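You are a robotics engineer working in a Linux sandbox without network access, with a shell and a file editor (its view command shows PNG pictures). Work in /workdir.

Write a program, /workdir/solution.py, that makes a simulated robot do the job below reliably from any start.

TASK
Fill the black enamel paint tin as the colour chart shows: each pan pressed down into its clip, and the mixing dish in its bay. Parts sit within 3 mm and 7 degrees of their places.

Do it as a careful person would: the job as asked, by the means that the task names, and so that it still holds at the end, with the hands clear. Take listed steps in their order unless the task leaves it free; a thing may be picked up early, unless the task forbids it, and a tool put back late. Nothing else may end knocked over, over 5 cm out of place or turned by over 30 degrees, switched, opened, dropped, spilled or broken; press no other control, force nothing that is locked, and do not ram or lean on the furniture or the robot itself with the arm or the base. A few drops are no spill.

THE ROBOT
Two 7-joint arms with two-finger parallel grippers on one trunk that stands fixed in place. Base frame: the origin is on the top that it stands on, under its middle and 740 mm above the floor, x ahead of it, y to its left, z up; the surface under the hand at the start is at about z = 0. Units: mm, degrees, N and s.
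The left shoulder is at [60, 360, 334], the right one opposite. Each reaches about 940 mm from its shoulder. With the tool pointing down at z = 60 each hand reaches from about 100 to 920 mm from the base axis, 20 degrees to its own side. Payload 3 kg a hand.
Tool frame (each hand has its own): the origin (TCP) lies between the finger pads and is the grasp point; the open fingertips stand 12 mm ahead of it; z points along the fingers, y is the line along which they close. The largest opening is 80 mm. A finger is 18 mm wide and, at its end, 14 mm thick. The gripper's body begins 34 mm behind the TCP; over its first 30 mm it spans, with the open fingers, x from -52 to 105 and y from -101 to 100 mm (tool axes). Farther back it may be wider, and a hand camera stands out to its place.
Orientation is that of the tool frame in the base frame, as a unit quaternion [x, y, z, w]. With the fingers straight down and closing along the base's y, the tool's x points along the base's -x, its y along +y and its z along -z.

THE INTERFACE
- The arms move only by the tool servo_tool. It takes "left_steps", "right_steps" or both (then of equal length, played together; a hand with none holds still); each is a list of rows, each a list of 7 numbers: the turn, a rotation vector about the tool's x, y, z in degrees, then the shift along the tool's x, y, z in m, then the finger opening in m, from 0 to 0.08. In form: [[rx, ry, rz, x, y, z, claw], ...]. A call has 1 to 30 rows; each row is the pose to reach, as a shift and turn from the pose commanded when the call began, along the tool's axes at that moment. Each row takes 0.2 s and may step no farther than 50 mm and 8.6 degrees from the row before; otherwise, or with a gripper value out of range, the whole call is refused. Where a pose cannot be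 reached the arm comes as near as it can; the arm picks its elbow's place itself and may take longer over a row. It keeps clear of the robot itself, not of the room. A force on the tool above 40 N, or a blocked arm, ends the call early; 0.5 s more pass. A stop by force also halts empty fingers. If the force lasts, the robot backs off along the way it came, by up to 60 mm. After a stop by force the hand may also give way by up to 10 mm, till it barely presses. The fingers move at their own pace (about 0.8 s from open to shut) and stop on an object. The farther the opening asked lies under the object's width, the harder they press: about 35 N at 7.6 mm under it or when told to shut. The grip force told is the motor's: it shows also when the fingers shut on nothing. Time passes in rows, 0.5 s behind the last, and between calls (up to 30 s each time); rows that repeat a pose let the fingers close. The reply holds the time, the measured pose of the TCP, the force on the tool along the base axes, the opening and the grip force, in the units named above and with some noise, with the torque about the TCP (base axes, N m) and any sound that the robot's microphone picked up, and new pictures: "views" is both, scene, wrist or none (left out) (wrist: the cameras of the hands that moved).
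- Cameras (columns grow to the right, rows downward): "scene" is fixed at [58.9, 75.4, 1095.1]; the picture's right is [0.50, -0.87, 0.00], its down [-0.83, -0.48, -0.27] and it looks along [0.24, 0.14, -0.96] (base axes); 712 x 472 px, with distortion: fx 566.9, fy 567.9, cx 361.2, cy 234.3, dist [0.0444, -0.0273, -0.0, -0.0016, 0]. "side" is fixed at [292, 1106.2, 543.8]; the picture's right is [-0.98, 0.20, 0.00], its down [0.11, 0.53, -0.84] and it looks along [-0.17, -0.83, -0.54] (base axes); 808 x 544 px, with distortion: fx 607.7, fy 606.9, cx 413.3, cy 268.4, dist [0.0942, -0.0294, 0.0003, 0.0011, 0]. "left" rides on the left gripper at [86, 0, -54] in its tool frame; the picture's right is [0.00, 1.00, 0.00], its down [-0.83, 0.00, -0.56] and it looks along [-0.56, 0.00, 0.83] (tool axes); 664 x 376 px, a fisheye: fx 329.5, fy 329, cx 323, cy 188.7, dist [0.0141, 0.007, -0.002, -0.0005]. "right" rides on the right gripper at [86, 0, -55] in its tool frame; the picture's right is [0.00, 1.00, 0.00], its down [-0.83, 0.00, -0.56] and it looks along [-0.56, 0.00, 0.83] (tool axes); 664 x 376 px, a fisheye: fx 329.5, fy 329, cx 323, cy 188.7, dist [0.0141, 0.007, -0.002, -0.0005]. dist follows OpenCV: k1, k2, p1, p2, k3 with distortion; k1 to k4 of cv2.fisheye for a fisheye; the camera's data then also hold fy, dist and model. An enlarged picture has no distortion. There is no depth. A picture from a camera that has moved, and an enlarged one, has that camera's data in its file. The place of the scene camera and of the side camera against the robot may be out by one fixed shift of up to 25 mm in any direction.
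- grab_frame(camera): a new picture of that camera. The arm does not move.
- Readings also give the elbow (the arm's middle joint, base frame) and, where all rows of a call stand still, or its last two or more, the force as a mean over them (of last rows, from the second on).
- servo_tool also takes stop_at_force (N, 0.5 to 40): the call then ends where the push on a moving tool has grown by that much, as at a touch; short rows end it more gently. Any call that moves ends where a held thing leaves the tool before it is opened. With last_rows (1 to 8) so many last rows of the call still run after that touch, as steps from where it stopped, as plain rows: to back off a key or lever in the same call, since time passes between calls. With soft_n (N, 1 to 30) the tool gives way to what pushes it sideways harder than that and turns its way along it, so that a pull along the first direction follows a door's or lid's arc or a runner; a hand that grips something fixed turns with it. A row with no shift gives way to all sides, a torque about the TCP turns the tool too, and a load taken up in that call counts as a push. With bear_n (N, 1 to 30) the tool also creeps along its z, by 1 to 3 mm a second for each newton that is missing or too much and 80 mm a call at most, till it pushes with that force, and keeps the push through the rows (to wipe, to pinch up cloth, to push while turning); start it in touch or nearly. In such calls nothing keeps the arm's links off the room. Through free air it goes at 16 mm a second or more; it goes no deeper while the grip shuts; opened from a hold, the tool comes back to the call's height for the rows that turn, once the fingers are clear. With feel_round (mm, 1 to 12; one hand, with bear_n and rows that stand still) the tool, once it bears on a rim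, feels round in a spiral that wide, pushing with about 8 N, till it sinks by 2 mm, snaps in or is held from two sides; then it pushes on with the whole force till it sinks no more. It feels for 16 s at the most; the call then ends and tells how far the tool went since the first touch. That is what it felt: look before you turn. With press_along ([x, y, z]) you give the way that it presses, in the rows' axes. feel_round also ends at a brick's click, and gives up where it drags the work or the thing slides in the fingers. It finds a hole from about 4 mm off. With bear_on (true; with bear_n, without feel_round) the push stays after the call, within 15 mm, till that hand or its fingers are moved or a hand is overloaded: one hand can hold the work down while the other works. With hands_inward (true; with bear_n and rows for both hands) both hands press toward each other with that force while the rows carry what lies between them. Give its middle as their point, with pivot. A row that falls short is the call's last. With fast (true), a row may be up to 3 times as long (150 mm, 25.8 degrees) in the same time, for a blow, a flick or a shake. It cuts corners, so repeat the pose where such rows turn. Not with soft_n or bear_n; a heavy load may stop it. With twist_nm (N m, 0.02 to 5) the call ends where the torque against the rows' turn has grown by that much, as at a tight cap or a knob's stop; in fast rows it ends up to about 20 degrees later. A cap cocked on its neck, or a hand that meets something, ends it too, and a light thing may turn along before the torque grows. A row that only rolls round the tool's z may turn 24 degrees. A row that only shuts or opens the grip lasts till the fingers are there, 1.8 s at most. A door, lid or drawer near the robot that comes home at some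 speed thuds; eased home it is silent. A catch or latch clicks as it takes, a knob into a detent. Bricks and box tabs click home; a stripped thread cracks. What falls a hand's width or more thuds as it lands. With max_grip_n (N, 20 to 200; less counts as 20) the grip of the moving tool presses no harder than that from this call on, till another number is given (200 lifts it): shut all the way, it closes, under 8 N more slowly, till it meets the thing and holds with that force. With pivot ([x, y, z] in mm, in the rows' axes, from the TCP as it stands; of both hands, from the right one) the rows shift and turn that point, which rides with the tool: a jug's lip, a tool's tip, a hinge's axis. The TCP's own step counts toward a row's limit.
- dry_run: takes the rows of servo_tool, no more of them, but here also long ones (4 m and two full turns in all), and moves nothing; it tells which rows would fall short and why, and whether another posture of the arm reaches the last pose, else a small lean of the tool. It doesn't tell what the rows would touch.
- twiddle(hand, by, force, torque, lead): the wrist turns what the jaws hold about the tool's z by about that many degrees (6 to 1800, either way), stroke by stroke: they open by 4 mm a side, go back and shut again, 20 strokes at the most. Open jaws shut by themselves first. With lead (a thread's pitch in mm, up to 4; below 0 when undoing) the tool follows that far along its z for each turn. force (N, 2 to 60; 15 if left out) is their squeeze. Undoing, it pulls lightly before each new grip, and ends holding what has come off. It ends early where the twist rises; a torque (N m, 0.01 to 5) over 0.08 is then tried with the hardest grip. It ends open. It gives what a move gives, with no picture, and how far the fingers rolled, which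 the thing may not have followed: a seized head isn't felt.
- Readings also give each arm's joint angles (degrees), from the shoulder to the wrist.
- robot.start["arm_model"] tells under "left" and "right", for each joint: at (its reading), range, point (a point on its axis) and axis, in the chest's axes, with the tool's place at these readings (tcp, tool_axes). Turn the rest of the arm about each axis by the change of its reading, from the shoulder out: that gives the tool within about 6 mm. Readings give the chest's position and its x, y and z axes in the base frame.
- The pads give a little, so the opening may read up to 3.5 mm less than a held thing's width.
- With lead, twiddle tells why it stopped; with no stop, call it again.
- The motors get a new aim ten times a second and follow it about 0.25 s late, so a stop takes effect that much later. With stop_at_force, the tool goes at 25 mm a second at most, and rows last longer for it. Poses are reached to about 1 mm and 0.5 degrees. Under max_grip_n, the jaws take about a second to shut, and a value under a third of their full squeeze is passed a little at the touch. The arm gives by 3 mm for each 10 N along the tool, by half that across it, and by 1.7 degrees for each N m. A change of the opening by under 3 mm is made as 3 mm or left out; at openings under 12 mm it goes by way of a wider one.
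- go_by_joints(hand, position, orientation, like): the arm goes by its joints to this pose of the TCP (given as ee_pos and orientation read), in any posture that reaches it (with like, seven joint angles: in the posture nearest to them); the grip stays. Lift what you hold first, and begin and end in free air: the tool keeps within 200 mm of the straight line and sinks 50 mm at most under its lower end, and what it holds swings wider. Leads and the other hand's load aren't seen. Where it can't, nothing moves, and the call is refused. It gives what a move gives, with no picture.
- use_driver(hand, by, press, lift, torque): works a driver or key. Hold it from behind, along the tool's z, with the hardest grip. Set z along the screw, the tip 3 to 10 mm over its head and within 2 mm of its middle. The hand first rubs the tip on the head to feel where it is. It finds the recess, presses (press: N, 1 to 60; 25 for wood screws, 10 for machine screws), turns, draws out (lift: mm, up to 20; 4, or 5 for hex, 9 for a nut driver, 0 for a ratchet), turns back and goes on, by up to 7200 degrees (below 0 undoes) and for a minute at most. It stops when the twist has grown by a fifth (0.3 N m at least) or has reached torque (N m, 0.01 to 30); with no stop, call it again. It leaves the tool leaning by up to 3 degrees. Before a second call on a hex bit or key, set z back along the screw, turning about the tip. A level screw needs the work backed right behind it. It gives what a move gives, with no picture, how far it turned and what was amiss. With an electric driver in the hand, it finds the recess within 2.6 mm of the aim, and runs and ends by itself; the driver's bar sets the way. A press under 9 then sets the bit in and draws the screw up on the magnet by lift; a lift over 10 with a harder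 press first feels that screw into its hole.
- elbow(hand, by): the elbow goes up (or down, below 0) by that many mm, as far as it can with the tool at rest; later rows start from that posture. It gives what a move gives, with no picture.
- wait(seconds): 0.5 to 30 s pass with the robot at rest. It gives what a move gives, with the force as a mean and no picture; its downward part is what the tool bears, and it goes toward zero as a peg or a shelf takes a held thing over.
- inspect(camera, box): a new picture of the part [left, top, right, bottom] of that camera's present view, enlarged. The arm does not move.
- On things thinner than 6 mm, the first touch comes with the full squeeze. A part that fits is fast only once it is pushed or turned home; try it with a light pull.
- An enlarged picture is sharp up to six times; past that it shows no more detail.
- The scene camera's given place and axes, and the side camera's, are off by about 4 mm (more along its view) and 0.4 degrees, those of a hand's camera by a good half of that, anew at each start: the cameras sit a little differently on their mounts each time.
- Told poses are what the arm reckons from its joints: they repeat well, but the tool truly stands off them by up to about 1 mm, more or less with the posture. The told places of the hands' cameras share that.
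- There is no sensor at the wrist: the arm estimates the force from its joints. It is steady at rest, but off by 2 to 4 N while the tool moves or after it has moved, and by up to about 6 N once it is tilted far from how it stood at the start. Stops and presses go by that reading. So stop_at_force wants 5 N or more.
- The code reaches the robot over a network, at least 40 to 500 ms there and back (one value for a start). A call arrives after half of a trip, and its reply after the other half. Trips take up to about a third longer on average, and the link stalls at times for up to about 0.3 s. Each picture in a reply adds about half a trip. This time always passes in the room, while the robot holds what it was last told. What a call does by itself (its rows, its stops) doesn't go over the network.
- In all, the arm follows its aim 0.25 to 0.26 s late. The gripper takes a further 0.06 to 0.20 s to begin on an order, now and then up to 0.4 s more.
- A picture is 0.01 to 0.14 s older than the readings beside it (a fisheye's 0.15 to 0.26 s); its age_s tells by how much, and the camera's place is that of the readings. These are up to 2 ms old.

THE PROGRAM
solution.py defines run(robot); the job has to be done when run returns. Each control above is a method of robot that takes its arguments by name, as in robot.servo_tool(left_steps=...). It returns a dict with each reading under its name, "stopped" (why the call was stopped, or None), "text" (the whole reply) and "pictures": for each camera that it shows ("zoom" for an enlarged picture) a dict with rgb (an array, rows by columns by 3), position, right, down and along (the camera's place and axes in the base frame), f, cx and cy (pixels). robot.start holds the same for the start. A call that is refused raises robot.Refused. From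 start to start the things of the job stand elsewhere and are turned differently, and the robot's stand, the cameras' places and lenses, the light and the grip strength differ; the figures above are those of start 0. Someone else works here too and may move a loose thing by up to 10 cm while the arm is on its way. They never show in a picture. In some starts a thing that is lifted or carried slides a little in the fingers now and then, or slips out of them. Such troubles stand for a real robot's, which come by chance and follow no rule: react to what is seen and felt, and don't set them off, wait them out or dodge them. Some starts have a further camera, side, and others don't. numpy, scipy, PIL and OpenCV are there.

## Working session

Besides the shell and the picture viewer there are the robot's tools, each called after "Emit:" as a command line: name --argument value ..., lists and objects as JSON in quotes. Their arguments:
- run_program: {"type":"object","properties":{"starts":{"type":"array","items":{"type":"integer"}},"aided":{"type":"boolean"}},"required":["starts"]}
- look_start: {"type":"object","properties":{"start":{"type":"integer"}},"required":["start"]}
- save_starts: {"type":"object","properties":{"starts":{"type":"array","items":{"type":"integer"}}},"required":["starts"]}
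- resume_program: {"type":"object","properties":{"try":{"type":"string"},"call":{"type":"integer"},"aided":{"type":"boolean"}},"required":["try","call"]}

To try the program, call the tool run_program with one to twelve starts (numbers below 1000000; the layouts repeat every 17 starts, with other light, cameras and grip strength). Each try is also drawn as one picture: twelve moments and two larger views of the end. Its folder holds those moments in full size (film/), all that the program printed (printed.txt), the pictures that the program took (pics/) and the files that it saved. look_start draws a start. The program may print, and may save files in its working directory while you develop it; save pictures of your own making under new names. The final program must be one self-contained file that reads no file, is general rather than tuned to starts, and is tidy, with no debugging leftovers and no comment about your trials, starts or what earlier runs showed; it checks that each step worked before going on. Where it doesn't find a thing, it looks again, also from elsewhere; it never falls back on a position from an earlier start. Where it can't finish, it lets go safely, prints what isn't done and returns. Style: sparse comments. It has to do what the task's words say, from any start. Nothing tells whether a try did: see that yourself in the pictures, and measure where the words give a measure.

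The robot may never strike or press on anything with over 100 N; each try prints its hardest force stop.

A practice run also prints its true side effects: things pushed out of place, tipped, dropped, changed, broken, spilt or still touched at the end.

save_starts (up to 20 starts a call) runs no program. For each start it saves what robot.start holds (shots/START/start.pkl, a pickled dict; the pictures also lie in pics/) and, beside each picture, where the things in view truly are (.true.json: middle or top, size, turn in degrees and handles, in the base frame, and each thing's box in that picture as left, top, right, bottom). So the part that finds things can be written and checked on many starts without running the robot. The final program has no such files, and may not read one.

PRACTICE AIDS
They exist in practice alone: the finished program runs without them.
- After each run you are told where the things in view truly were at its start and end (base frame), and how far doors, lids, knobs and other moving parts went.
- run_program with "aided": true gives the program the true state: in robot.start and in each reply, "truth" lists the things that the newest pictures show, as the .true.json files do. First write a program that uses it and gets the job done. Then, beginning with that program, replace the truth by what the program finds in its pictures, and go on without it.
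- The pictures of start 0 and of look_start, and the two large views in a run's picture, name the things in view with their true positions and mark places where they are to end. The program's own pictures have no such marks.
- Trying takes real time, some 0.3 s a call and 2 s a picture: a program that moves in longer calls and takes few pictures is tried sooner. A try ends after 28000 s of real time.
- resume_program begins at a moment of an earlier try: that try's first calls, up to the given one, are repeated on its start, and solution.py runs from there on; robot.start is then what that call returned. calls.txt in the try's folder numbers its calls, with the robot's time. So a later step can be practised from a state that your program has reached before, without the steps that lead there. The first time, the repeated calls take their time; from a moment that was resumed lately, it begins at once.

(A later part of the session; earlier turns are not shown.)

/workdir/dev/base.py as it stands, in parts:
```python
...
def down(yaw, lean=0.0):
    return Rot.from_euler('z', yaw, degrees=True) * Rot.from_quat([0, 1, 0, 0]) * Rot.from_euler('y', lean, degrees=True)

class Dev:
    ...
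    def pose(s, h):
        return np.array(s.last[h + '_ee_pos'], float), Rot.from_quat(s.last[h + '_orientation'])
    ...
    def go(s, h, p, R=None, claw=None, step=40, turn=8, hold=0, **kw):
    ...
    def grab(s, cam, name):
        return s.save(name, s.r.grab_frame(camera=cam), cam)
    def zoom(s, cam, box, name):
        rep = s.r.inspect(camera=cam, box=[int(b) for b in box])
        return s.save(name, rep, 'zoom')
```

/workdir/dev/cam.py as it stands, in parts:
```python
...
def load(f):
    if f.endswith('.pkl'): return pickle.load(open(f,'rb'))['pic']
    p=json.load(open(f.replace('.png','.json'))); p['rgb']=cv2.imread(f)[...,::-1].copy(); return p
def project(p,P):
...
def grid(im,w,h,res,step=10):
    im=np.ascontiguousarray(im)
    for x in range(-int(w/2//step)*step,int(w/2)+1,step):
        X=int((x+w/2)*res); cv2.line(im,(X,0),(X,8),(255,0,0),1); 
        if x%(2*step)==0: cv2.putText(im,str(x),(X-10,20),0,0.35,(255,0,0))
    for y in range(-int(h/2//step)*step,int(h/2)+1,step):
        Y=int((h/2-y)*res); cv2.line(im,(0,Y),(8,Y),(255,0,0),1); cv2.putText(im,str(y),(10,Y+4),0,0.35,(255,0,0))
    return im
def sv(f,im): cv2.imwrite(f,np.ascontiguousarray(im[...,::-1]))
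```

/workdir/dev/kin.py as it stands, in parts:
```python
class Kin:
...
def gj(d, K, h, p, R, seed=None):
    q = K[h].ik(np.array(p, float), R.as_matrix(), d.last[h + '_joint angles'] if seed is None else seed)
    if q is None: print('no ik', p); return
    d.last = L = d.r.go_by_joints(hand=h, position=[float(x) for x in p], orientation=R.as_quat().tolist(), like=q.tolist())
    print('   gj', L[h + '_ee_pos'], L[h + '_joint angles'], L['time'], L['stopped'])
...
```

```bash
cd /workdir; R=$(ls -d runs/* | tail -1); cat $R/printed.txt | cut -c1-200; cat > dev/mont.py <<'E'
import sys, cv2, numpy as np
def mont(files, out, cols=3, w=520):
    ims=[cv2.imread(f) if isinstance(f,str) else f for f in files]
    ims=[cv2.resize(i,(w,int(w*i.shape[0]/i.shape[1])),interpolation=cv2.INTER_AREA if w<i.shape[1] else cv2.INTER_CUBIC) for i in ims]
    rows=[]
    for k in range(0,len(ims),cols):
        r=ims[k:k+cols]; H=max(i.shape[0] for i in r)
        row=np.zeros((H,w*cols,3),np.uint8)
        for j,i in enumerate(r):
            row[:i.shape[0],j*w:(j+1)*w]=i
            if isinstance(files[k+j],str): cv2.putText(row,files[k+j].split('/')[-1][:-4],(j*w+4,14),0,0.5,(0,255,255),1)
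        rows.append(row)
    cv2.imwrite(out,np.vstack(rows))
if __name__=='__main__':
    mont(sys.argv[3:],'/workdir/v/t.png',int(sys.argv[1]),int(sys.argv[2]))
E
python3 dev/mont.py 3 480 $R/b{1,2,5,6,7,8,9,6s,4}.png
```

```text
   gj [249.6, 699.9, 349.9] [-20.9, -35.7, -35.4, 143.8, -21.2, 68.1, -102.5] 2.8 None
right go [348  63 100] -> [348.4, 62.6, 100.1] F [-0.5, -1.1, 2.3] w 40.0 0.0 stop None j [37.4, 18.5, 17.1, 134.9, -11.5, 27.9, -25.3] t 5.9
right go [348  63  45] -> [347.7, 63.3, 45.0] F [-0.2, -0.6, 2.0] w 40.0 0.2 stop None j [40.2, 26.7, 13.4, 133.2, -16.4, 21.5, -21.4] t 7.0
right go [348  63  24] -> [347.7, 63.4, 24.5] F [-2.9, -3.1, 2.0] w 40.0 0.0 stop None j [41.4, 29.9, 11.9, 132.2, -18.0, 19.3, -20.3] t 8.4
right go [348  63  24] -> [348.1, 62.0, 23.2] F [-2.2, -1.9, 4.1] w 40.0 0.1 stop None j [41.3, 30.0, 11.8, 132.3, -18.0, 19.1, -20.3] t 9.3
right go [348  63  24] -> [348.3, 63.6, 24.4] F [-1.6, -1.1, 2.5] w 28.9 34.7 stop None j [41.3, 29.9, 11.9, 132.1, -17.9, 19.4, -20.3] t 11.0
["right joints allow a turn about the tool's z of: [190.0, -220.0]"]
right go [348  63  70] -> [347.9, 62.6, 70.2] F [-0.6, -1.7, 0.8] w 28.9 35.1 stop None j [38.3, 22.9, 15.7, 134.2, -14.6, 24.4, -22.8] t 12.4
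right go [325.6 256.7  70. ] -> [324.6, 257.5, 69.7] F [-1.6, 0.8, 2.2] w 28.9 35.1 stop None j [54.9, 42.6, 13.2, 97.7, -14.2, 41.1, -7.4] t 14.1
right go [325.6 256.7  36. ] -> [326.1, 256.9, 36.8] F [0.6, -1.9, 2.1] w 28.9 34.7 stop None j [55.2, 46.5, 12.7, 96.2, -14.8, 39.0, -7.3] t 15.3
right go [325.6 256.7  36. ] -> [325.9, 256.3, 34.9] F [0.7, -2.3, 1.6] w 28.9 34.8 stop None j [54.9, 46.6, 12.8, 96.6, -14.5, 38.4, -7.2] t 16.2
right go [325.6 256.7  20. ] -> [325.9, 256.2, 26.7] F [0.6, -0.9, 0.6] w 28.9 35.1 stop stopped in row 15 (right hand): the force on the tool changed by as much as was asked; the commanded pose now l
["right joints allow a turn about the tool's z of: [160.0, -220.0]", "stopped in row 15 (right hand): the force on the tool changed by as much as was asked; the commanded pose now lies on the row's li
right go [325.9 256.2  26.7] -> [325.0, 255.7, 26.9] F [-0.7, -0.4, -1.2] w 34.8 0.0 stop None j [55.3, 47.5, 12.4, 96.2, -15.1, 38.1, -7.1] t 22.3
right go [325.6 256.7  45. ] -> [325.4, 256.2, 44.6] F [-0.1, 0.2, -0.1] w 34.8 0.1 stop None j [54.9, 45.3, 12.9, 97.3, -14.8, 38.5, -7.3] t 23.4
right go [325.6 256.7  45. ] -> [325.4, 256.7, 44.8] F [-1.1, -0.1, 0.8] w 0.0 27.0 stop None j [54.9, 45.7, 13.0, 96.4, -14.4, 40.1, -7.3] t 25.2
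right go [325.6 256.7  22. ] -> [326.1, 257.3, 32.1] F [-4.6, -11.1, 24.3] w 0.0 27.4 stop None j [55.3, 47.2, 12.6, 95.9, -15.0, 38.6, -6.9] t 30.5
["right joints allow a turn about the tool's z of: [160.0, -220.0]"]
[326.1, 257.4, 32.1] [-4.6, -10.7, 24.2] []
right go [325.6 256.7  45. ] -> [325.4, 256.4, 34.4] F [-0.4, 1.5, 4.2] w 35.1 0.1 stop None j [55.1, 46.5, 12.7, 96.9, -15.0, 37.8, -6.9] t 33.0
right go [325.6 256.7  80. ] -> [325.3, 256.7, 81.2] F [1.9, -1.1, -1.3] w 0.0 27.4 stop None j [54.0, 41.5, 14.2, 97.7, -13.7, 42.8, -7.8] t 34.4
right go [288.7 167.8  60. ] -> [289.5, 167.9, 59.6] F [0.4, 1.9, 0.8] w 0.0 27.0 stop None j [51.6, 31.4, 14.0, 120.8, -15.3, 29.0, -5.6] t 35.7
right go [288.7 167.8  30. ] -> [288.9, 168.5, 30.3] F [0.4, 0.2, 1.1] w 0.0 27.5 stop None j [52.3, 35.6, 13.1, 119.2, -16.3, 27.1, -5.0] t 36.6
right go [288.7 167.8   5. ] -> [288.5, 166.9, 18.4] F [0.5, -0.8, 1.0] w 0.0 27.0 stop stopped in row 15 (right hand): the force on the tool changed by as much as was asked; the commanded pose now li
bay
right go [288.7 167.8  60. ] -> [287.9, 167.3, 60.2] F [-0.8, -0.3, 0.3] w 0.0 27.1 stop None j [51.4, 31.3, 14.3, 120.9, -15.4, 29.3, -5.4] t 41.3
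right go [297.7 237.9  60. ] -> [297.9, 238.6, 60.0] F [0.9, 0.3, 0.4] w 0.0 27.5 stop None j [54.7, 40.1, 14.3, 104.4, -15.3, 37.4, -4.7] t 42.4
right go [297.7 237.9  30. ] -> [297.8, 237.9, 30.3] F [-2.6, 0.7, 2.5] w 0.0 27.2 stop None j [55.4, 43.6, 13.3, 103.6, -16.4, 34.6, -4.0] t 43.3
right go [297.7 237.9   5. ] -> [297.9, 237.8, 26.6] F [-1.3, 0.4, 4.9] w 0.0 27.3 stop stopped in row 6 (right hand): the force on the tool changed by as much as was asked; the commanded pose now lie
tabs
right go [297.7 237.9  60. ] -> [297.0, 237.5, 59.7] F [-0.7, -0.7, 1.2] w 0.0 27.0 stop None j [54.6, 39.9, 14.4, 105.0, -15.6, 36.9, -4.4] t 46.1
right go [269.7 219.2  60. ] -> [270.3, 219.4, 60.8] F [2.0, 0.7, 2.2] w 0.0 26.5 stop None j [55.1, 36.5, 14.9, 111.3, -15.7, 34.2, -2.4] t 47.1
right go [269.7 219.2  30. ] -> [269.4, 219.3, 29.6] F [-0.3, -0.2, 1.7] w 0.0 28.0 stop None j [56.3, 40.3, 13.5, 110.2, -17.2, 31.4, -1.2] t 48.1
right go [269.7 219.2   5. ] -> [269.7, 219.0, 20.6] F [0.9, 0.6, 1.0] w 0.0 27.2 stop stopped in row 14 (right hand): the force on the tool changed by as much as was asked; the commanded pose now lie
div
right go [269.7 219.2  60. ] -> [270.7, 218.7, 59.1] F [-0.4, -1.1, 2.0] w 0.0 27.3 stop None j [54.9, 36.7, 15.1, 111.2, -15.8, 34.2, -2.4] t 52.3
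right go [180  60  60] -> [179.7, 60.5, 61.1] F [1.3, 0.8, 1.2] w 0.0 26.8 stop None j [53.7, 16.8, 17.1, 148.0, -17.0, 16.5, 3.8] t 54.0
right go [180  60  30] -> [179.4, 60.6, 29.5] F [-0.7, -1.6, 1.3] w 0.0 27.1 stop None j [57.8, 22.5, 12.0, 146.3, -22.4, 12.5, 8.1] t 54.9
right go [180  60   5] -> [180.6, 60.2, 12.3] F [0.3, -2.0, 1.3] w 0.0 27.6 stop stopped in row 20 (right hand): the force on the tool changed by as much as was asked; the commanded pose now lies on t
table
right go [180  60  60] -> [179.9, 59.5, 59.6] F [1.7, -1.1, -0.7] w 0.0 27.8 stop None j [53.0, 17.1, 17.6, 148.0, -17.6, 16.5, 4.0] t 60.6
right go [290   0  60] -> [289.6, -0.5, 60.5] F [0.4, -1.7, -0.2] w 0.0 27.1 stop None j [38.5, 15.8, 15.7, 149.9, -16.5, 15.5, -13.4] t 62.0
right go [290   0  30] -> [290.2, 0.5, 30.3] F [-2.0, -2.4, 1.8] w 0.0 27.2 stop None j [41.8, 21.6, 11.3, 148.1, -21.1, 11.3, -9.3] t 62.9
right go [290   0   5] -> [290.5, 0.3, 18.5] F [-0.1, 1.4, 1.5] w 0.0 27.2 stop stopped in row 16 (right hand): the force on the tool changed by as much as was asked; the commanded pose now lies on th
tray
right go [290   0  60] -> [289.7, 0.5, 59.8] F [-0.1, 0.1, 1.8] w 0.0 26.9 stop None j [37.5, 16.1, 16.5, 149.8, -17.0, 15.3, -13.0] t 67.8
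```

View /workdir/v/t.png

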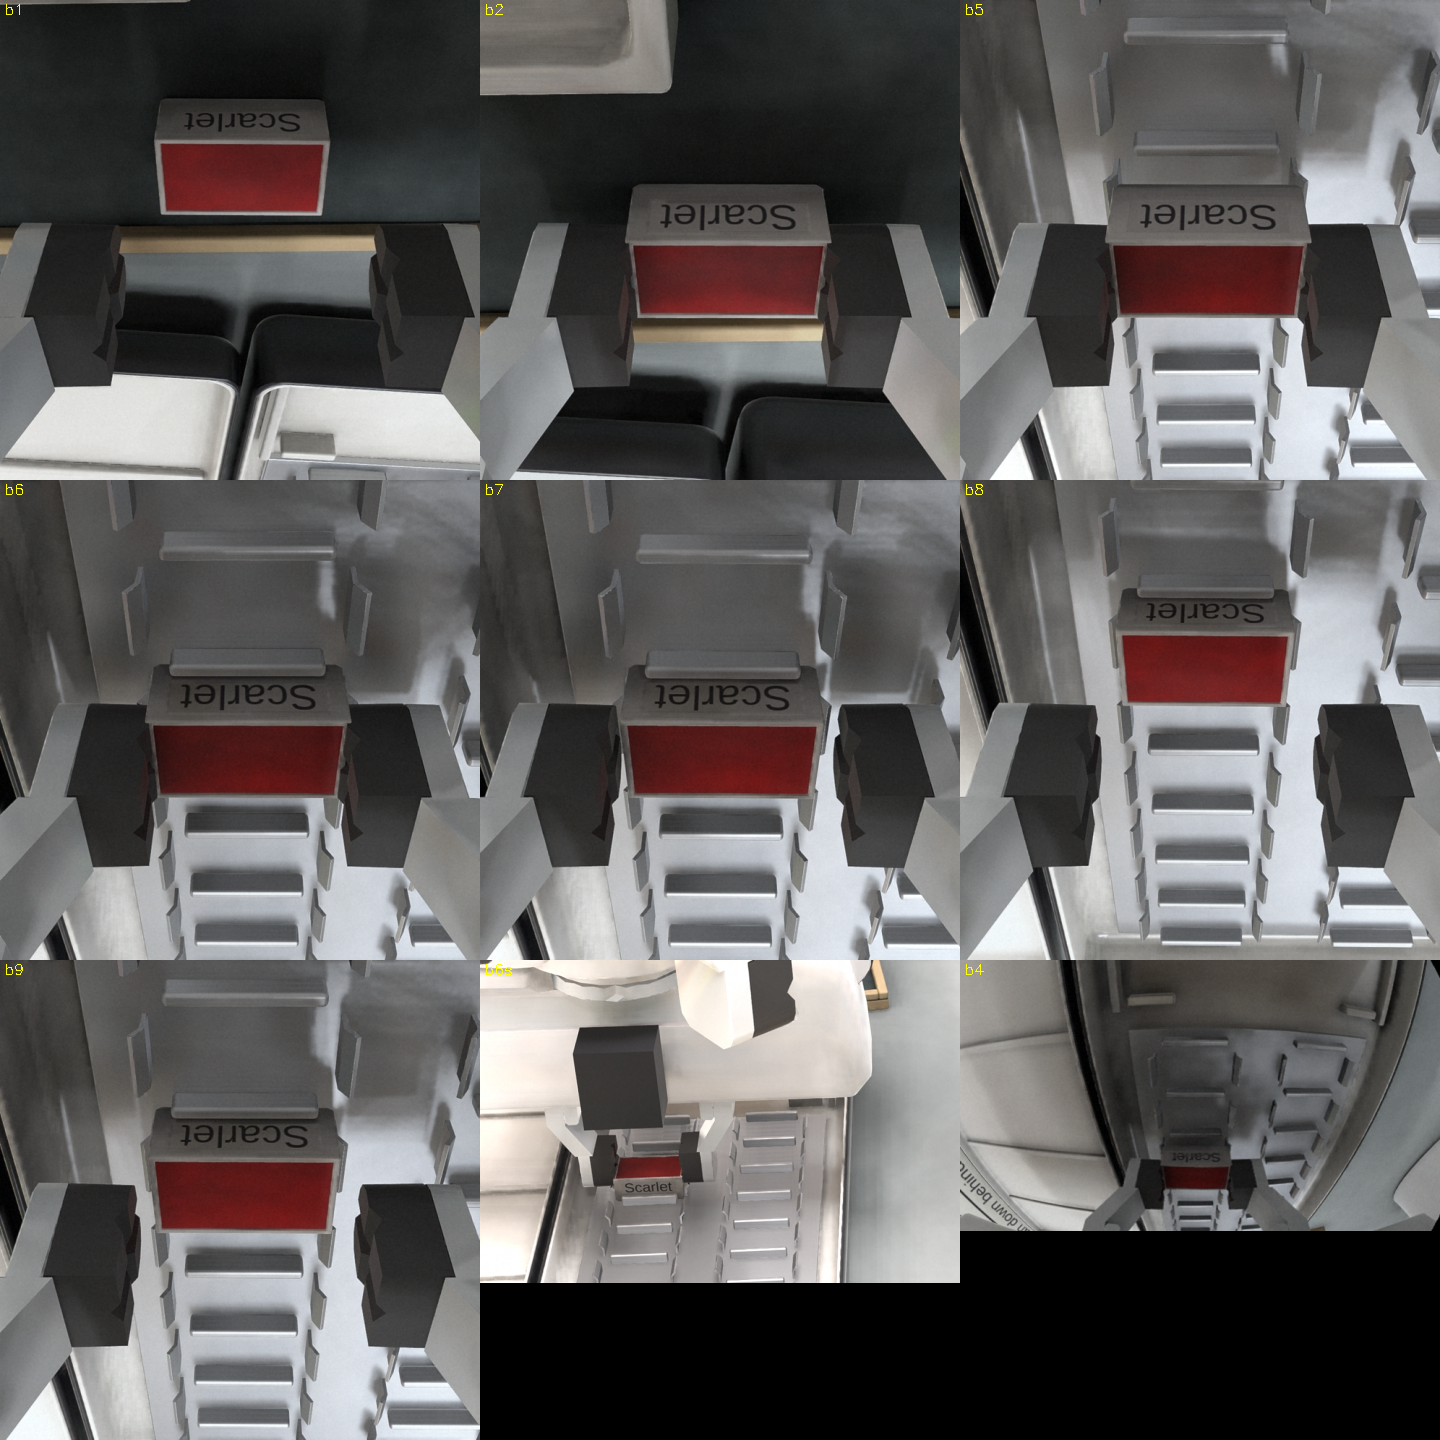

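```bash
cd /workdir; cat dev/base.py dev/kin.py - > solution.py <<'E'

def run(robot):
    d = Dev(robot); h = 'left'
    K = {h: Kin(robot.start['arm_model'][h], np.array(robot.start['chest position'])) for h in ('left', 'right')}
    pic = robot.start['pictures']['side']
    def side(name, w=170, off=70):
        P, R = d.pose('left')
        p = P + R.apply([0, 0, -off]) - pic['position']
        u = pic['cx'] + pic['f'] * (p @ pic['right']) / (p @ pic['along']); v = pic['cy'] + pic['f'] * (p @ pic['down']) / (p @ pic['along'])
        d.zoom('side', [max(0, u - w), max(0, v - w * .67), u + w, v + w * .67], name)
    P = np.array([330, 560, 200.])
    v = pic['position'] - (P + [0, -30, 50]); v /= np.linalg.norm(v)
    z = np.array([0, 0, -1.]); z -= v * (z @ v); z /= np.linalg.norm(z)
    Ra = Rot.from_matrix(np.array([np.cross(v, z), v, z]).T)
    gj(d, K, h, P, Ra, [-40, -20, 0, 140, 30, 60, -30]); side('c0')
    for k, a in enumerate((90, -90)):
        R = Ra * Rot.from_euler('z', a, degrees=True)
        d.go(h, P, Ra); d.go(h, P, R, claw=34); side(f'c{1 + 2 * k}'); side(f'c{2 + 2 * k}', 60, 10)
    d.go(h, P, Ra); side('c5', 60, 10)
    gj(d, K, 'left', [250, 700, 350], down(-60), [-20, -35, -35, 143, -21, 68, -102])
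    h = 'right'
    for k, (p, yaw) in enumerate((([250, -30, 150], 180), ([240, 80, 150], 205), ([280, -20, 60], 180), ([200, 200, 100], 225))):
        gj(d, K, h, p, down(yaw, 20), [60, 0, 0, 150, 0, 30, -110]); d.grab(h, f'p{k}')
    gj(d, K, h, [330, 100, 80], down(80), [50, 20, 0, 130, 0, 30, -20])
    def step(x, y, z, n=1, hold=0):
        rows = [[0, 0, 0, x * k / n / 1000, y * k / n / 1000, z * k / n / 1000, 0.04] for k in range(1, n + 1)]
        L = robot.servo_tool(right_steps=rows + rows[-1:] * hold)
        print((x, y, z, n, hold), L['right_ee_pos'], L['right_orientation'], L['right_ft_force'])
    for _ in range(4): step(0, 0, 0)
    for _ in range(3): step(0, 0, 0, 1, 5)
    for _ in range(3): print(robot.wait(seconds=1)['right_ee_pos'])
    for _ in range(6): step(0, 0, 3, 3)
    for _ in range(6): step(0, 0, -3, 3, 3)
    for _ in range(6): step(.3, 0, 0)
    for _ in range(6): step(-.3, 0, 0)
    for _ in range(3): step(0, 0, 20, 4); step(0, 0, -20, 4)
E
```

```text
(no output)
```

Emit:
run_program --starts '[0]'

```text
start 0: the program ran to its end; ended at 86 s after 61 calls; force stops 0; side effects: none; picture: runs/005_start0/film.png
truly, at the start (base frame, mm): black enamel paint tin middle [301.0, 264.0, 11.0], turned -97.0 degrees; lemon watercolour pan middle [371.0, 437.0, 6.0], turned -129.0 degrees; orange watercolour pan middle [387.0, 541.0, 6.0], turned 117.0 degrees; scarlet watercolour pan middle [348.0, 63.0, 12.0], turned -91.0 degrees; rose watercolour pan middle [382.0, 592.0, 6.0], turned -86.0 degrees; violet watercolour pan middle [226.0, -80.0, 12.0], turned -26.0 degrees; cobalt watercolour pan middle [174.0, -173.0, 6.0], turned -64.0 degrees; sky watercolour pan middle [448.0, 95.0, 6.0], turned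 -129.0 degrees; teal watercolour pan middle [108.0, 605.0, 6.0], turned -154.0 degrees; lime watercolour pan middle [236.0, 562.0, 12.0], turned -33.0 degrees; forest watercolour pan middle [537.0, -60.0, 6.0], turned -81.0 degrees; ochre watercolour pan middle [258.0, 679.0, 6.0], turned 36.0 degrees; sienna watercolour pan middle [422.0, 441.0, 6.0], turned -78.0 degrees; maroon watercolour pan middle [83.0, -21.0, 6.0], turned -144.0 degrees; grey watercolour pan middle [229.0, 507.0, 12.0], turned -160.0 degrees; black watercolour pan middle [270.0, -196.0, 6.0], turned -174.0 degrees
truly, at the end (base frame, mm): black enamel paint tin middle [301.0, 264.0, 11.0], turned -97.0 degrees; lemon watercolour pan middle [371.0, 437.0, 6.0], turned -129.0 degrees; orange watercolour pan middle [387.0, 541.0, 6.0], turned 117.0 degrees; scarlet watercolour pan middle [348.0, 63.0, 12.0], turned -91.0 degrees; rose watercolour pan middle [382.0, 592.0, 6.0], turned -86.0 degrees; violet watercolour pan middle [226.0, -80.0, 12.0], turned -26.0 degrees; cobalt watercolour pan middle [174.0, -173.0, 6.0], turned -64.0 degrees; sky watercolour pan middle [448.0, 95.0, 6.0], turned -129.0 degrees; teal watercolour pan middle [108.0, 605.0, 6.0], turned -154.0 degrees; lime watercolour pan middle [236.0, 562.0, 12.0], turned -33.0 degrees; forest watercolour pan middle [537.0, -60.0, 6.0], turned -81.0 degrees; ochre watercolour pan middle [258.0, 679.0, 6.0], turned 36.0 degrees; sienna watercolour pan middle [422.0, 441.0, 6.0], turned -78.0 degrees; maroon watercolour pan middle [83.0, -21.0, 6.0], turned -144.0 degrees; grey watercolour pan middle [229.0, 507.0, 12.0], turned -160.0 degrees; black watercolour pan middle [270.0, -196.0, 6.0], turned -174.0 degrees
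01] [-0.5, 0.1, 3.5]
(0, 0, 3, 3, 0) [329.8, 100.2, 74.3] [-0.642, 0.767, 0.001, 0.001] [0.3, 1.4, 2.0]
(0, 0, 3, 3, 0) [329.9, 100.2, 71.1] [-0.642, 0.767, 0.001, 0.001] [-1.3, 2.3, 1.6]
(0, 0, 3, 3, 0) [330.0, 100.4, 68.5] [-0.642, 0.767, 0.001, 0.001] [-1.4, 0.0, 2.4]
(0, 0, 3, 3, 0) [329.7, 100.2, 65.0] [-0.642, 0.767, 0.002, 0.001] [0.8, -2.1, 3.0]
(0, 0, 3, 3, 0) [330.0, 100.0, 62.2] [-0.642, 0.767, 0.001, 0.001] [-1.0, -1.9, 1.6]
(0, 0, -3, 3, 3) [329.9, 100.1, 65.1] [-0.642, 0.767, 0.001, 0.001] [-1.1, -2.3, 1.2]
(0, 0, -3, 3, 3) [330.1, 100.2, 68.2] [-0.642, 0.767, 0.001, 0.001] [-0.4, -2.7, 1.3]
(0, 0, -3, 3, 3) [330.0, 100.0, 70.9] [-0.642, 0.767, 0.001, 0.001] [-1.3, -1.4, -0.1]
(0, 0, -3, 3, 3) [330.1, 100.1, 74.2] [-0.642, 0.767, 0.001, 0.001] [0.8, -2.3, 0.8]
(0, 0, -3, 3, 3) [330.0, 100.0, 77.0] [-0.642, 0.767, 0.001, 0.001] [0.1, -2.6, 0.8]
(0, 0, -3, 3, 3) [330.1, 99.8, 79.8] [-0.642, 0.767, 0.001, 0.001] [0.2, -0.6, 0.6]
(0.3, 0, 0, 1, 0) [330.1, 99.8, 79.8] [-0.642, 0.767, 0.001, 0.001] [0.2, -0.6, 0.6]
(0.3, 0, 0, 1, 0) [330.1, 99.8, 79.8] [-0.642, 0.767, 0.001, 0.001] [0.1, -0.6, 0.6]
(0.3, 0, 0, 1, 0) [330.1, 99.8, 79.8] [-0.642, 0.767, 0.001, 0.001] [0.1, -0.7, 0.6]
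(0.3, 0, 0, 1, 0) [329.8, 98.3, 79.7] [-0.642, 0.767, 0.001, 0.001] [1.4, -0.8, -0.2]
(0.3, 0, 0, 1, 0) [329.8, 98.3, 79.6] [-0.642, 0.767, 0.001, 0.001] [1.4, -0.8, -0.2]
(0.3, 0, 0, 1, 0) [329.8, 98.3, 79.6] [-0.642, 0.767, 0.001, 0.001] [1.4, -0.8, -0.2]
(-0.3, 0, 0, 1, 0) [329.8, 98.3, 79.6] [-0.642, 0.767, 0.001, 0.001] [1.4, -0.8, -0.2]
(-0.3, 0, 0, 1, 0) [329.8, 98.3, 79.6] [-0.642, 0.767, 0.001, 0.001] [1.3, -0.8, -0.1]
(-0.3, 0, 0, 1, 0) [329.8, 98.3, 79.6] [-0.642, 0.767, 0.001, 0.001] [1.4, -0.8, -0.1]
(-0.3, 0, 0, 1, 0) [330.1, 99.4, 79.5] [-0.642, 0.767, 0.002, 0.001] [0.1, -2.1, -0.2]
(-0.3, 0, 0, 1, 0) [330.3, 99.4, 79.7] [-0.642, 0.767, 0.001, 0.001] [0.3, -1.9, -0.2]
(-0.3, 0, 0, 1, 0) [329.7, 100.2, 79.5] [-0.642, 0.767, 0.001, 0.001] [0.7, -1.6, -0.3]
(0, 0, 20, 4, 0) [329.8, 100.3, 60.4] [-0.642, 0.767, 0.001, 0.001] [-0.4, -0.1, 0.9]
(0, 0, -20, 4, 0) [329.5, 99.5, 80.3] [-0.642, 0.767, 0.001, 0.001] [-0.5, 0.1, 0.2]
(0, 0, 20, 4, 0) [330.1, 99.8, 60.2] [-0.642, 0.767, 0.001, 0.001] [0.9, 0.7, 1.7]
(0, 0, -20, 4, 0) [329.4, 99.9, 79.7] [-0.642, 0.767, 0.001, 0.001] [-0.6, 0.6, -0.6]
(0, 0, 20, 4, 0) [330.0, 100.4, 59.6] [-0.642, 0.767, 0.001, 0.001] [0.4, -1.0, 2.1]
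(0, 0, -20, 4, 0) [329.8, 99.6, 79.6] [-0.642, 0.767, 0.001, 0.001] [-0.1, 0.4, 1.5]
```

```bash
cd /workdir; R=$(ls -d runs/* | tail -1); grep "^(\|^\[" $R/printed.txt | cut -c1-200; cat >> dev/cam.py <<'E'
def plane(p,o,ex,ey,w,h,res):
    u=(np.arange(int(w*res))+.5)/res-w/2; v=h/2-(np.arange(int(h*res))+.5)/res
    U,V=np.meshgrid(u,v); P=np.asarray(o)+U[...,None]*ex+V[...,None]*ey
    uv=project(p,P).astype(np.float32)
    return cv2.remap(p['rgb'],uv[...,0],uv[...,1],cv2.INTER_CUBIC)
E
python3 - $R <<'E'
import sys; sys.path.insert(0,'dev')
from cam import *
from scipy.spatial.transform import Rotation as Rot
R=sys.argv[1]; ims=[]
for n,ax,w,res,off in (('c0',0,260,2.8,60),('c1',1,260,2.8,60),('c5',0,100,7.28,0),('c4',1,100,7.28,0)):
    D=pickle.load(open(f'{R}/{n}.pkl','rb')); r=D['read']; M=Rot.from_quat(r['left_orientation']).as_matrix()
    im=plane(D['pic'],np.array(r['left_ee_pos'])-off*M[:,2],M[:,ax],-M[:,2],w,w*.7,res); ims.append(grid(im,w,w*.7,res))
H=min(i.shape[0] for i in ims); W=min(i.shape[1] for i in ims); ims=[i[:H,:W] for i in ims]
sv('v/t.png',np.vstack([np.hstack(ims[:2]),np.hstack(ims[2:])]))
E
```

```text
(0, 0, 0, 1, 0) [329.7, 100.2, 79.4] [-0.642, 0.767, 0.001, 0.001] [-1.7, 0.5, 2.0]
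(0, 0, 0, 1, 0) [329.7, 100.2, 79.4] [-0.642, 0.767, 0.001, 0.001] [-1.8, 0.4, 2.0]
(0, 0, 0, 1, 0) [329.7, 100.2, 79.4] [-0.642, 0.767, 0.001, 0.001] [-1.7, 0.4, 2.0]
(0, 0, 0, 1, 0) [329.7, 100.2, 79.4] [-0.642, 0.767, 0.001, 0.001] [-1.9, 0.4, 2.0]
(0, 0, 0, 1, 5) [329.7, 100.2, 79.4] [-0.642, 0.767, 0.001, 0.001] [-1.8, 0.5, 2.0]
(0, 0, 0, 1, 5) [329.7, 100.2, 79.4] [-0.642, 0.767, 0.001, 0.001] [-1.9, 0.4, 2.0]
(0, 0, 0, 1, 5) [329.7, 100.2, 79.4] [-0.642, 0.767, 0.001, 0.001] [-1.8, 0.4, 1.9]
[329.7, 100.2, 79.4]
[329.7, 100.2, 79.4]
[329.7, 100.2, 79.4]
(0, 0, 3, 3, 0) [329.6, 100.2, 76.9] [-0.642, 0.767, 0.002, 0.001] [-0.5, 0.1, 3.5]
(0, 0, 3, 3, 0) [329.8, 100.2, 74.3] [-0.642, 0.767, 0.001, 0.001] [0.3, 1.4, 2.0]
(0, 0, 3, 3, 0) [329.9, 100.2, 71.1] [-0.642, 0.767, 0.001, 0.001] [-1.3, 2.3, 1.6]
(0, 0, 3, 3, 0) [330.0, 100.4, 68.5] [-0.642, 0.767, 0.001, 0.001] [-1.4, 0.0, 2.4]
(0, 0, 3, 3, 0) [329.7, 100.2, 65.0] [-0.642, 0.767, 0.002, 0.001] [0.8, -2.1, 3.0]
(0, 0, 3, 3, 0) [330.0, 100.0, 62.2] [-0.642, 0.767, 0.001, 0.001] [-1.0, -1.9, 1.6]
(0, 0, -3, 3, 3) [329.9, 100.1, 65.1] [-0.642, 0.767, 0.001, 0.001] [-1.1, -2.3, 1.2]
(0, 0, -3, 3, 3) [330.1, 100.2, 68.2] [-0.642, 0.767, 0.001, 0.001] [-0.4, -2.7, 1.3]
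(0, 0, -3, 3, 3) [330.0, 100.0, 70.9] [-0.642, 0.767, 0.001, 0.001] [-1.3, -1.4, -0.1]
(0, 0, -3, 3, 3) [330.1, 100.1, 74.2] [-0.642, 0.767, 0.001, 0.001] [0.8, -2.3, 0.8]
(0, 0, -3, 3, 3) [330.0, 100.0, 77.0] [-0.642, 0.767, 0.001, 0.001] [0.1, -2.6, 0.8]
(0, 0, -3, 3, 3) [330.1, 99.8, 79.8] [-0.642, 0.767, 0.001, 0.001] [0.2, -0.6, 0.6]
(0.3, 0, 0, 1, 0) [330.1, 99.8, 79.8] [-0.642, 0.767, 0.001, 0.001] [0.2, -0.6, 0.6]
(0.3, 0, 0, 1, 0) [330.1, 99.8, 79.8] [-0.642, 0.767, 0.001, 0.001] [0.1, -0.6, 0.6]
(0.3, 0, 0, 1, 0) [330.1, 99.8, 79.8] [-0.642, 0.767, 0.001, 0.001] [0.1, -0.7, 0.6]
(0.3, 0, 0, 1, 0) [329.8, 98.3, 79.7] [-0.642, 0.767, 0.001, 0.001] [1.4, -0.8, -0.2]
(0.3, 0, 0, 1, 0) [329.8, 98.3, 79.6] [-0.642, 0.767, 0.001, 0.001] [1.4, -0.8, -0.2]
(0.3, 0, 0, 1, 0) [329.8, 98.3, 79.6] [-0.642, 0.767, 0.001, 0.001] [1.4, -0.8, -0.2]
(-0.3, 0, 0, 1, 0) [329.8, 98.3, 79.6] [-0.642, 0.767, 0.001, 0.001] [1.4, -0.8, -0.2]
(-0.3, 0, 0, 1, 0) [329.8, 98.3, 79.6] [-0.642, 0.767, 0.001, 0.001] [1.3, -0.8, -0.1]
(-0.3, 0, 0, 1, 0) [329.8, 98.3, 79.6] [-0.642, 0.767, 0.001, 0.001] [1.4, -0.8, -0.1]
(-0.3, 0, 0, 1, 0) [330.1, 99.4, 79.5] [-0.642, 0.767, 0.002, 0.001] [0.1, -2.1, -0.2]
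(-0.3, 0, 0, 1, 0) [330.3, 99.4, 79.7] [-0.642, 0.767, 0.001, 0.001] [0.3, -1.9, -0.2]
(-0.3, 0, 0, 1, 0) [329.7, 100.2, 79.5] [-0.642, 0.767, 0.001, 0.001] [0.7, -1.6, -0.3]
(0, 0, 20, 4, 0) [329.8, 100.3, 60.4] [-0.642, 0.767, 0.001, 0.001] [-0.4, -0.1, 0.9]
(0, 0, -20, 4, 0) [329.5, 99.5, 80.3] [-0.642, 0.767, 0.001, 0.001] [-0.5, 0.1, 0.2]
(0, 0, 20, 4, 0) [330.1, 99.8, 60.2] [-0.642, 0.767, 0.001, 0.001] [0.9, 0.7, 1.7]
(0, 0, -20, 4, 0) [329.4, 99.9, 79.7] [-0.642, 0.767, 0.001, 0.001] [-0.6, 0.6, -0.6]
(0, 0, 20, 4, 0) [330.0, 100.4, 59.6] [-0.642, 0.767, 0.001, 0.001] [0.4, -1.0, 2.1]
(0, 0, -20, 4, 0) [329.8, 99.6, 79.6] [-0.642, 0.767, 0.001, 0.001] [-0.1, 0.4, 1.5]Traceback (most recent call last):
  File "<stdin>", line 6, in <module>
KeyError: 'left_orientation'
```

View /workdir/v/t.png

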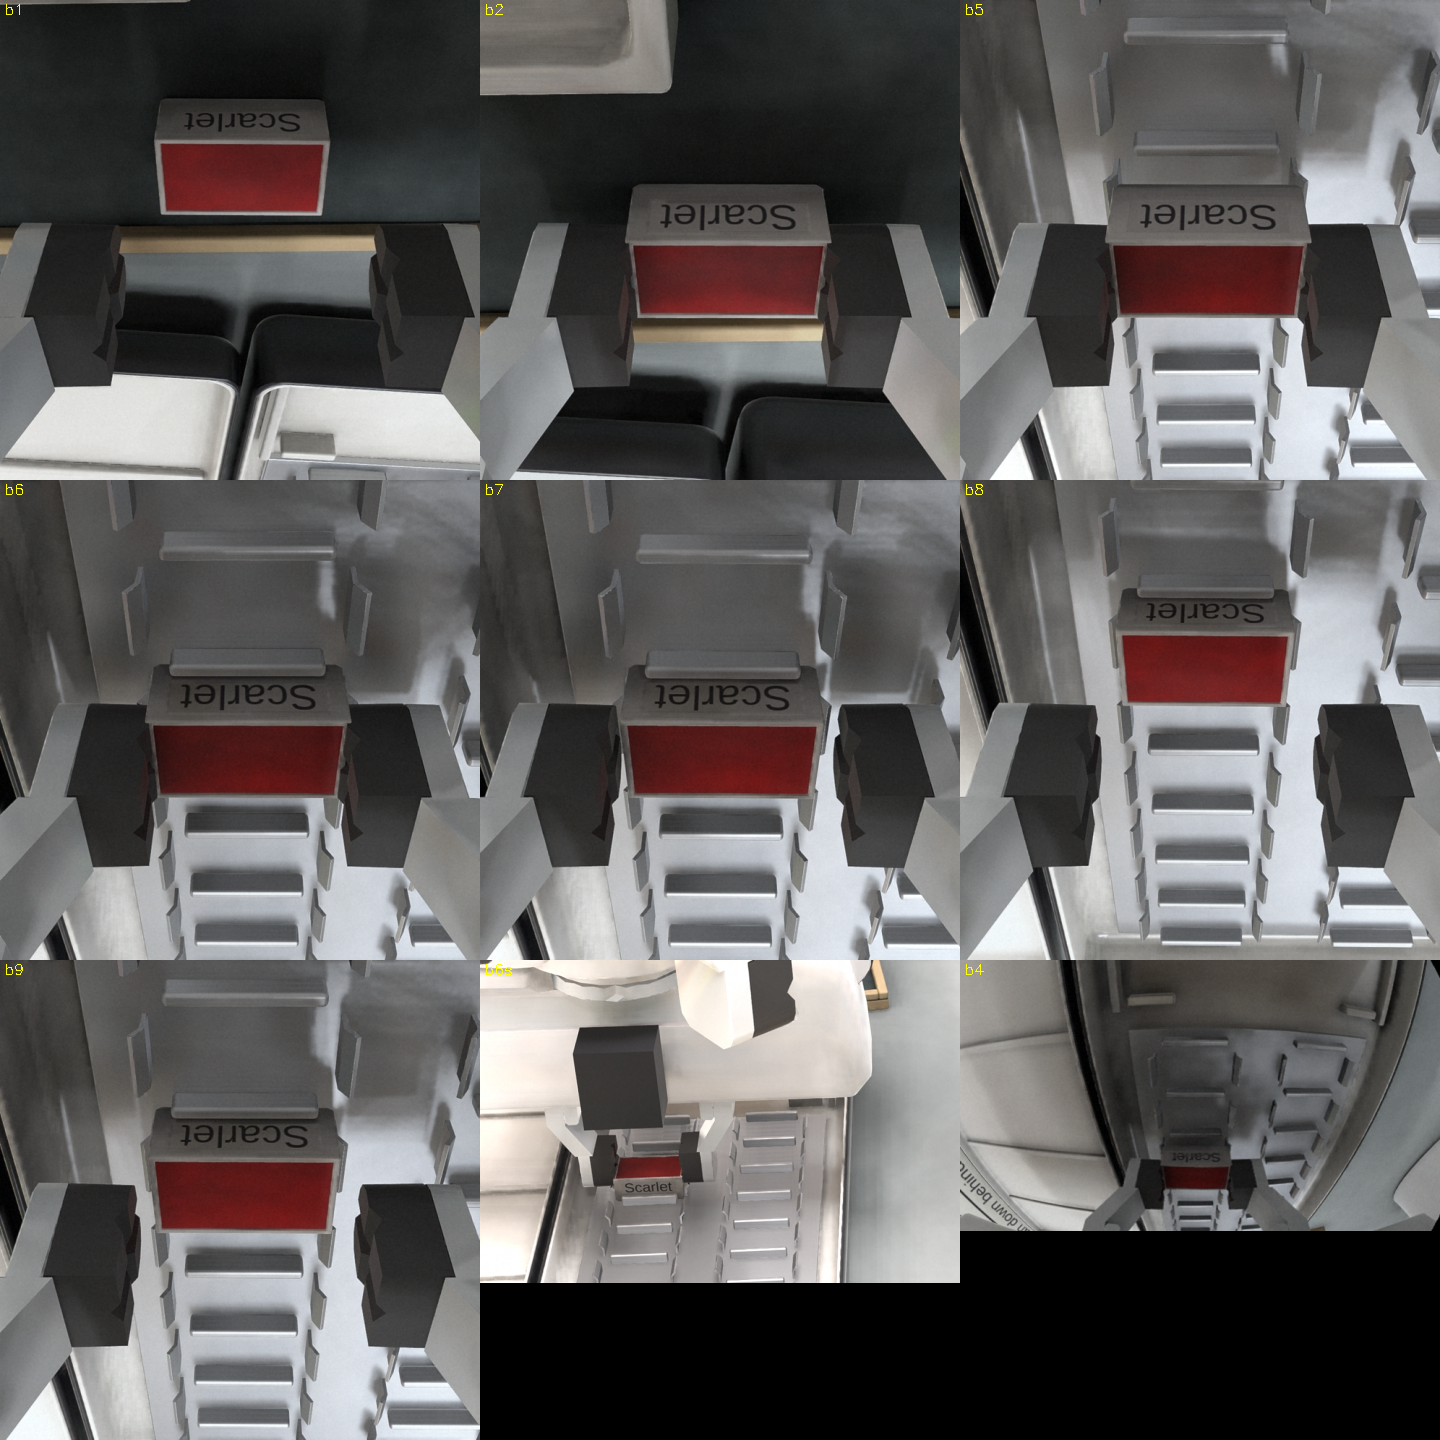

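```bash
cd /workdir; R=runs/005_start0; python3 - $R <<'E'
import sys; sys.path.insert(0,'dev')
from cam import *
from scipy.spatial.transform import Rotation as Rot
R=sys.argv[1]; ims=[]
pic=load(R+'/c0.pkl')
P = np.array([330, 560, 200.])
v = pic['position'] - (P + [0, -30, 50]); v /= np.linalg.norm(v)
z = np.array([0, 0, -1.]); z -= v * (z @ v); z /= np.linalg.norm(z)
Ra = Rot.from_matrix(np.array([np.cross(v, z), v, z]).T)
for n,ax,w,res,off,a in (('c0',0,260,2.8,60,0),('c1',1,260,2.8,60,90),('c5',0,100,7.28,0,0),('c4',1,100,7.28,0,-90)):
    M=(Ra*Rot.from_euler('z',a,degrees=True)).as_matrix()
    im=plane(load(f'{R}/{n}.pkl'),P-off*M[:,2],M[:,ax],-M[:,2],w,w*.7,res); ims.append(grid(im,w,w*.7,res))
H=min(i.shape[0] for i in ims); W=min(i.shape[1] for i in ims); ims=[i[:H,:W] for i in ims]
sv('v/t.png',np.vstack([np.hstack(ims[:2]),np.hstack(ims[2:])]))
E
python3 - <<'E'
import sys; sys.path.insert(0,'/workdir/dev')
from mont import mont
mont([f'/workdir/runs/005_start0/p{k}.png' for k in range(4)],'/workdir/v/u.png',2,664)
E
```

```text
(no output)
```

View /workdir/v/t.png

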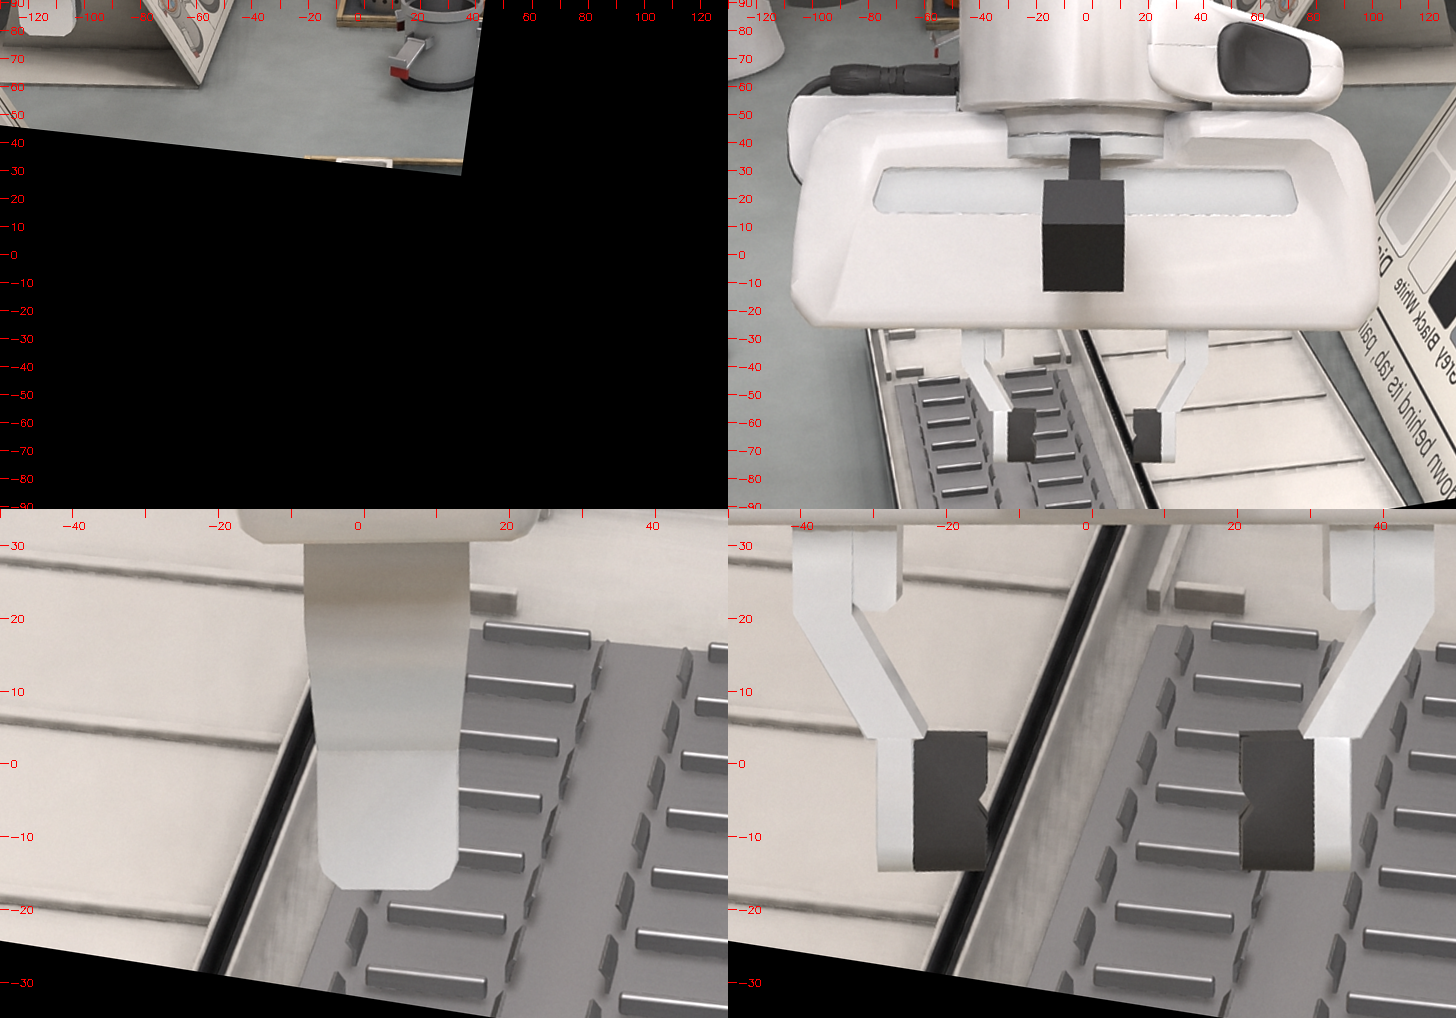

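View /workdir/v/u.png

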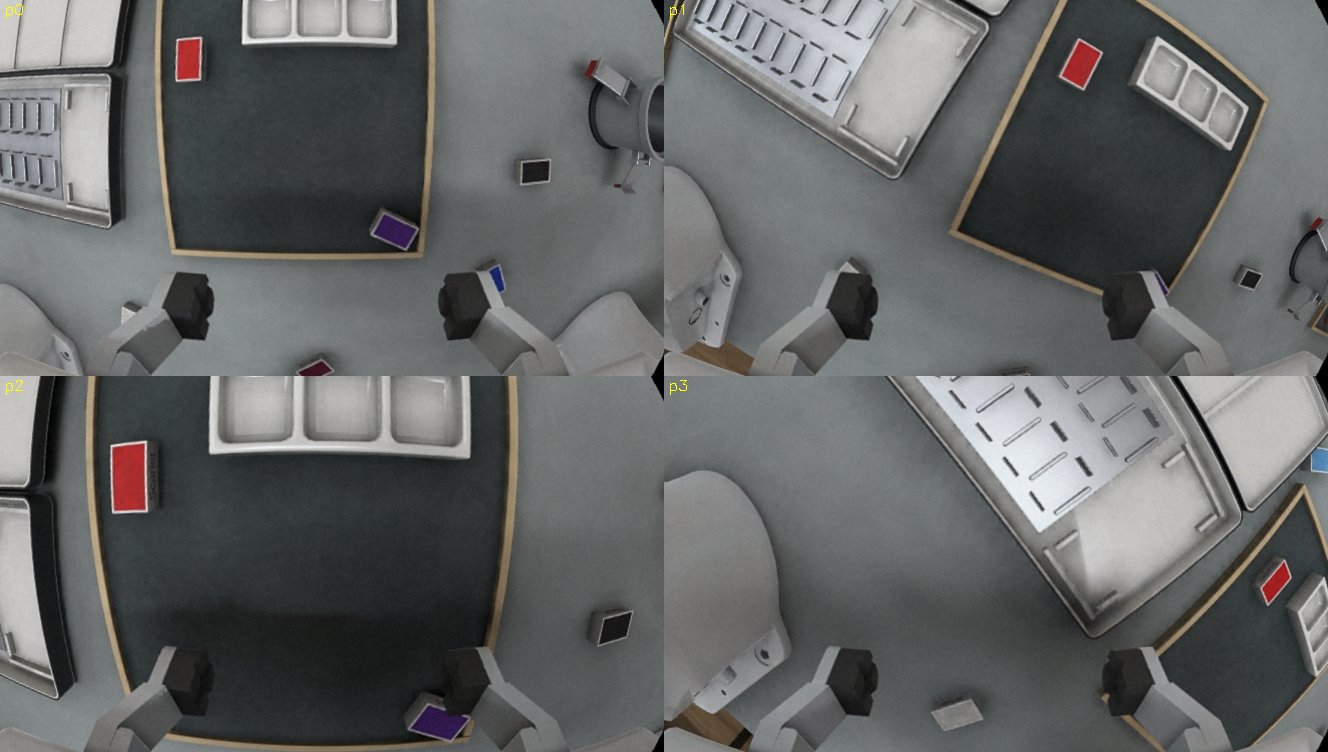

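```bash
cd /workdir
cat dev/base.py dev/kin.py - > solution.py <<'E'

def run(robot):
    d = Dev(robot); h = 'left'
    K = {h: Kin(robot.start['arm_model'][h], np.array(robot.start['chest position'])) for h in ('left', 'right')}
    pic = robot.start['pictures']['side']
    def side(name, w=170, off=70):
        P, R = d.pose('left')
        p = P + R.apply([0, 0, -off]) - pic['position']
        u = pic['cx'] + pic['f'] * (p @ pic['right']) / (p @ pic['along']); v = pic['cy'] + pic['f'] * (p @ pic['down']) / (p @ pic['along'])
        d.zoom('side', [max(0, u - w), max(0, v - w * .67), u + w, v + w * .67], name)
    P = np.array([330, 560, 200.])
    v = pic['position'] - (P + [0, -30, 50]); v /= np.linalg.norm(v)
    z = np.array([0, 0, -1.]); z -= v * (z @ v); z /= np.linalg.norm(z)
    Ra = Rot.from_matrix(np.array([np.cross(v, z), v, z]).T)
    d.go(h, P, Ra); side('c0')
    gj(d, K, 'left', [250, 700, 350], down(-60), [-20, -35, -35, 143, -21, 68, -102])
    h = 'right'
    for k, (p, yaw) in enumerate((([200, -10, 150], 180), ([200, 100, 130], 205), ([180, 0, 60], 180), ([110, 170, 100], 240))):
        gj(d, K, h, p, down(yaw, -20), [60, 0, 0, 150, 0, 30, -110]); d.grab(h, f'p{k}')
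    d.zoom('side', [380, 0, 620, 260], 's0')
E
```

```text
(no output)
```

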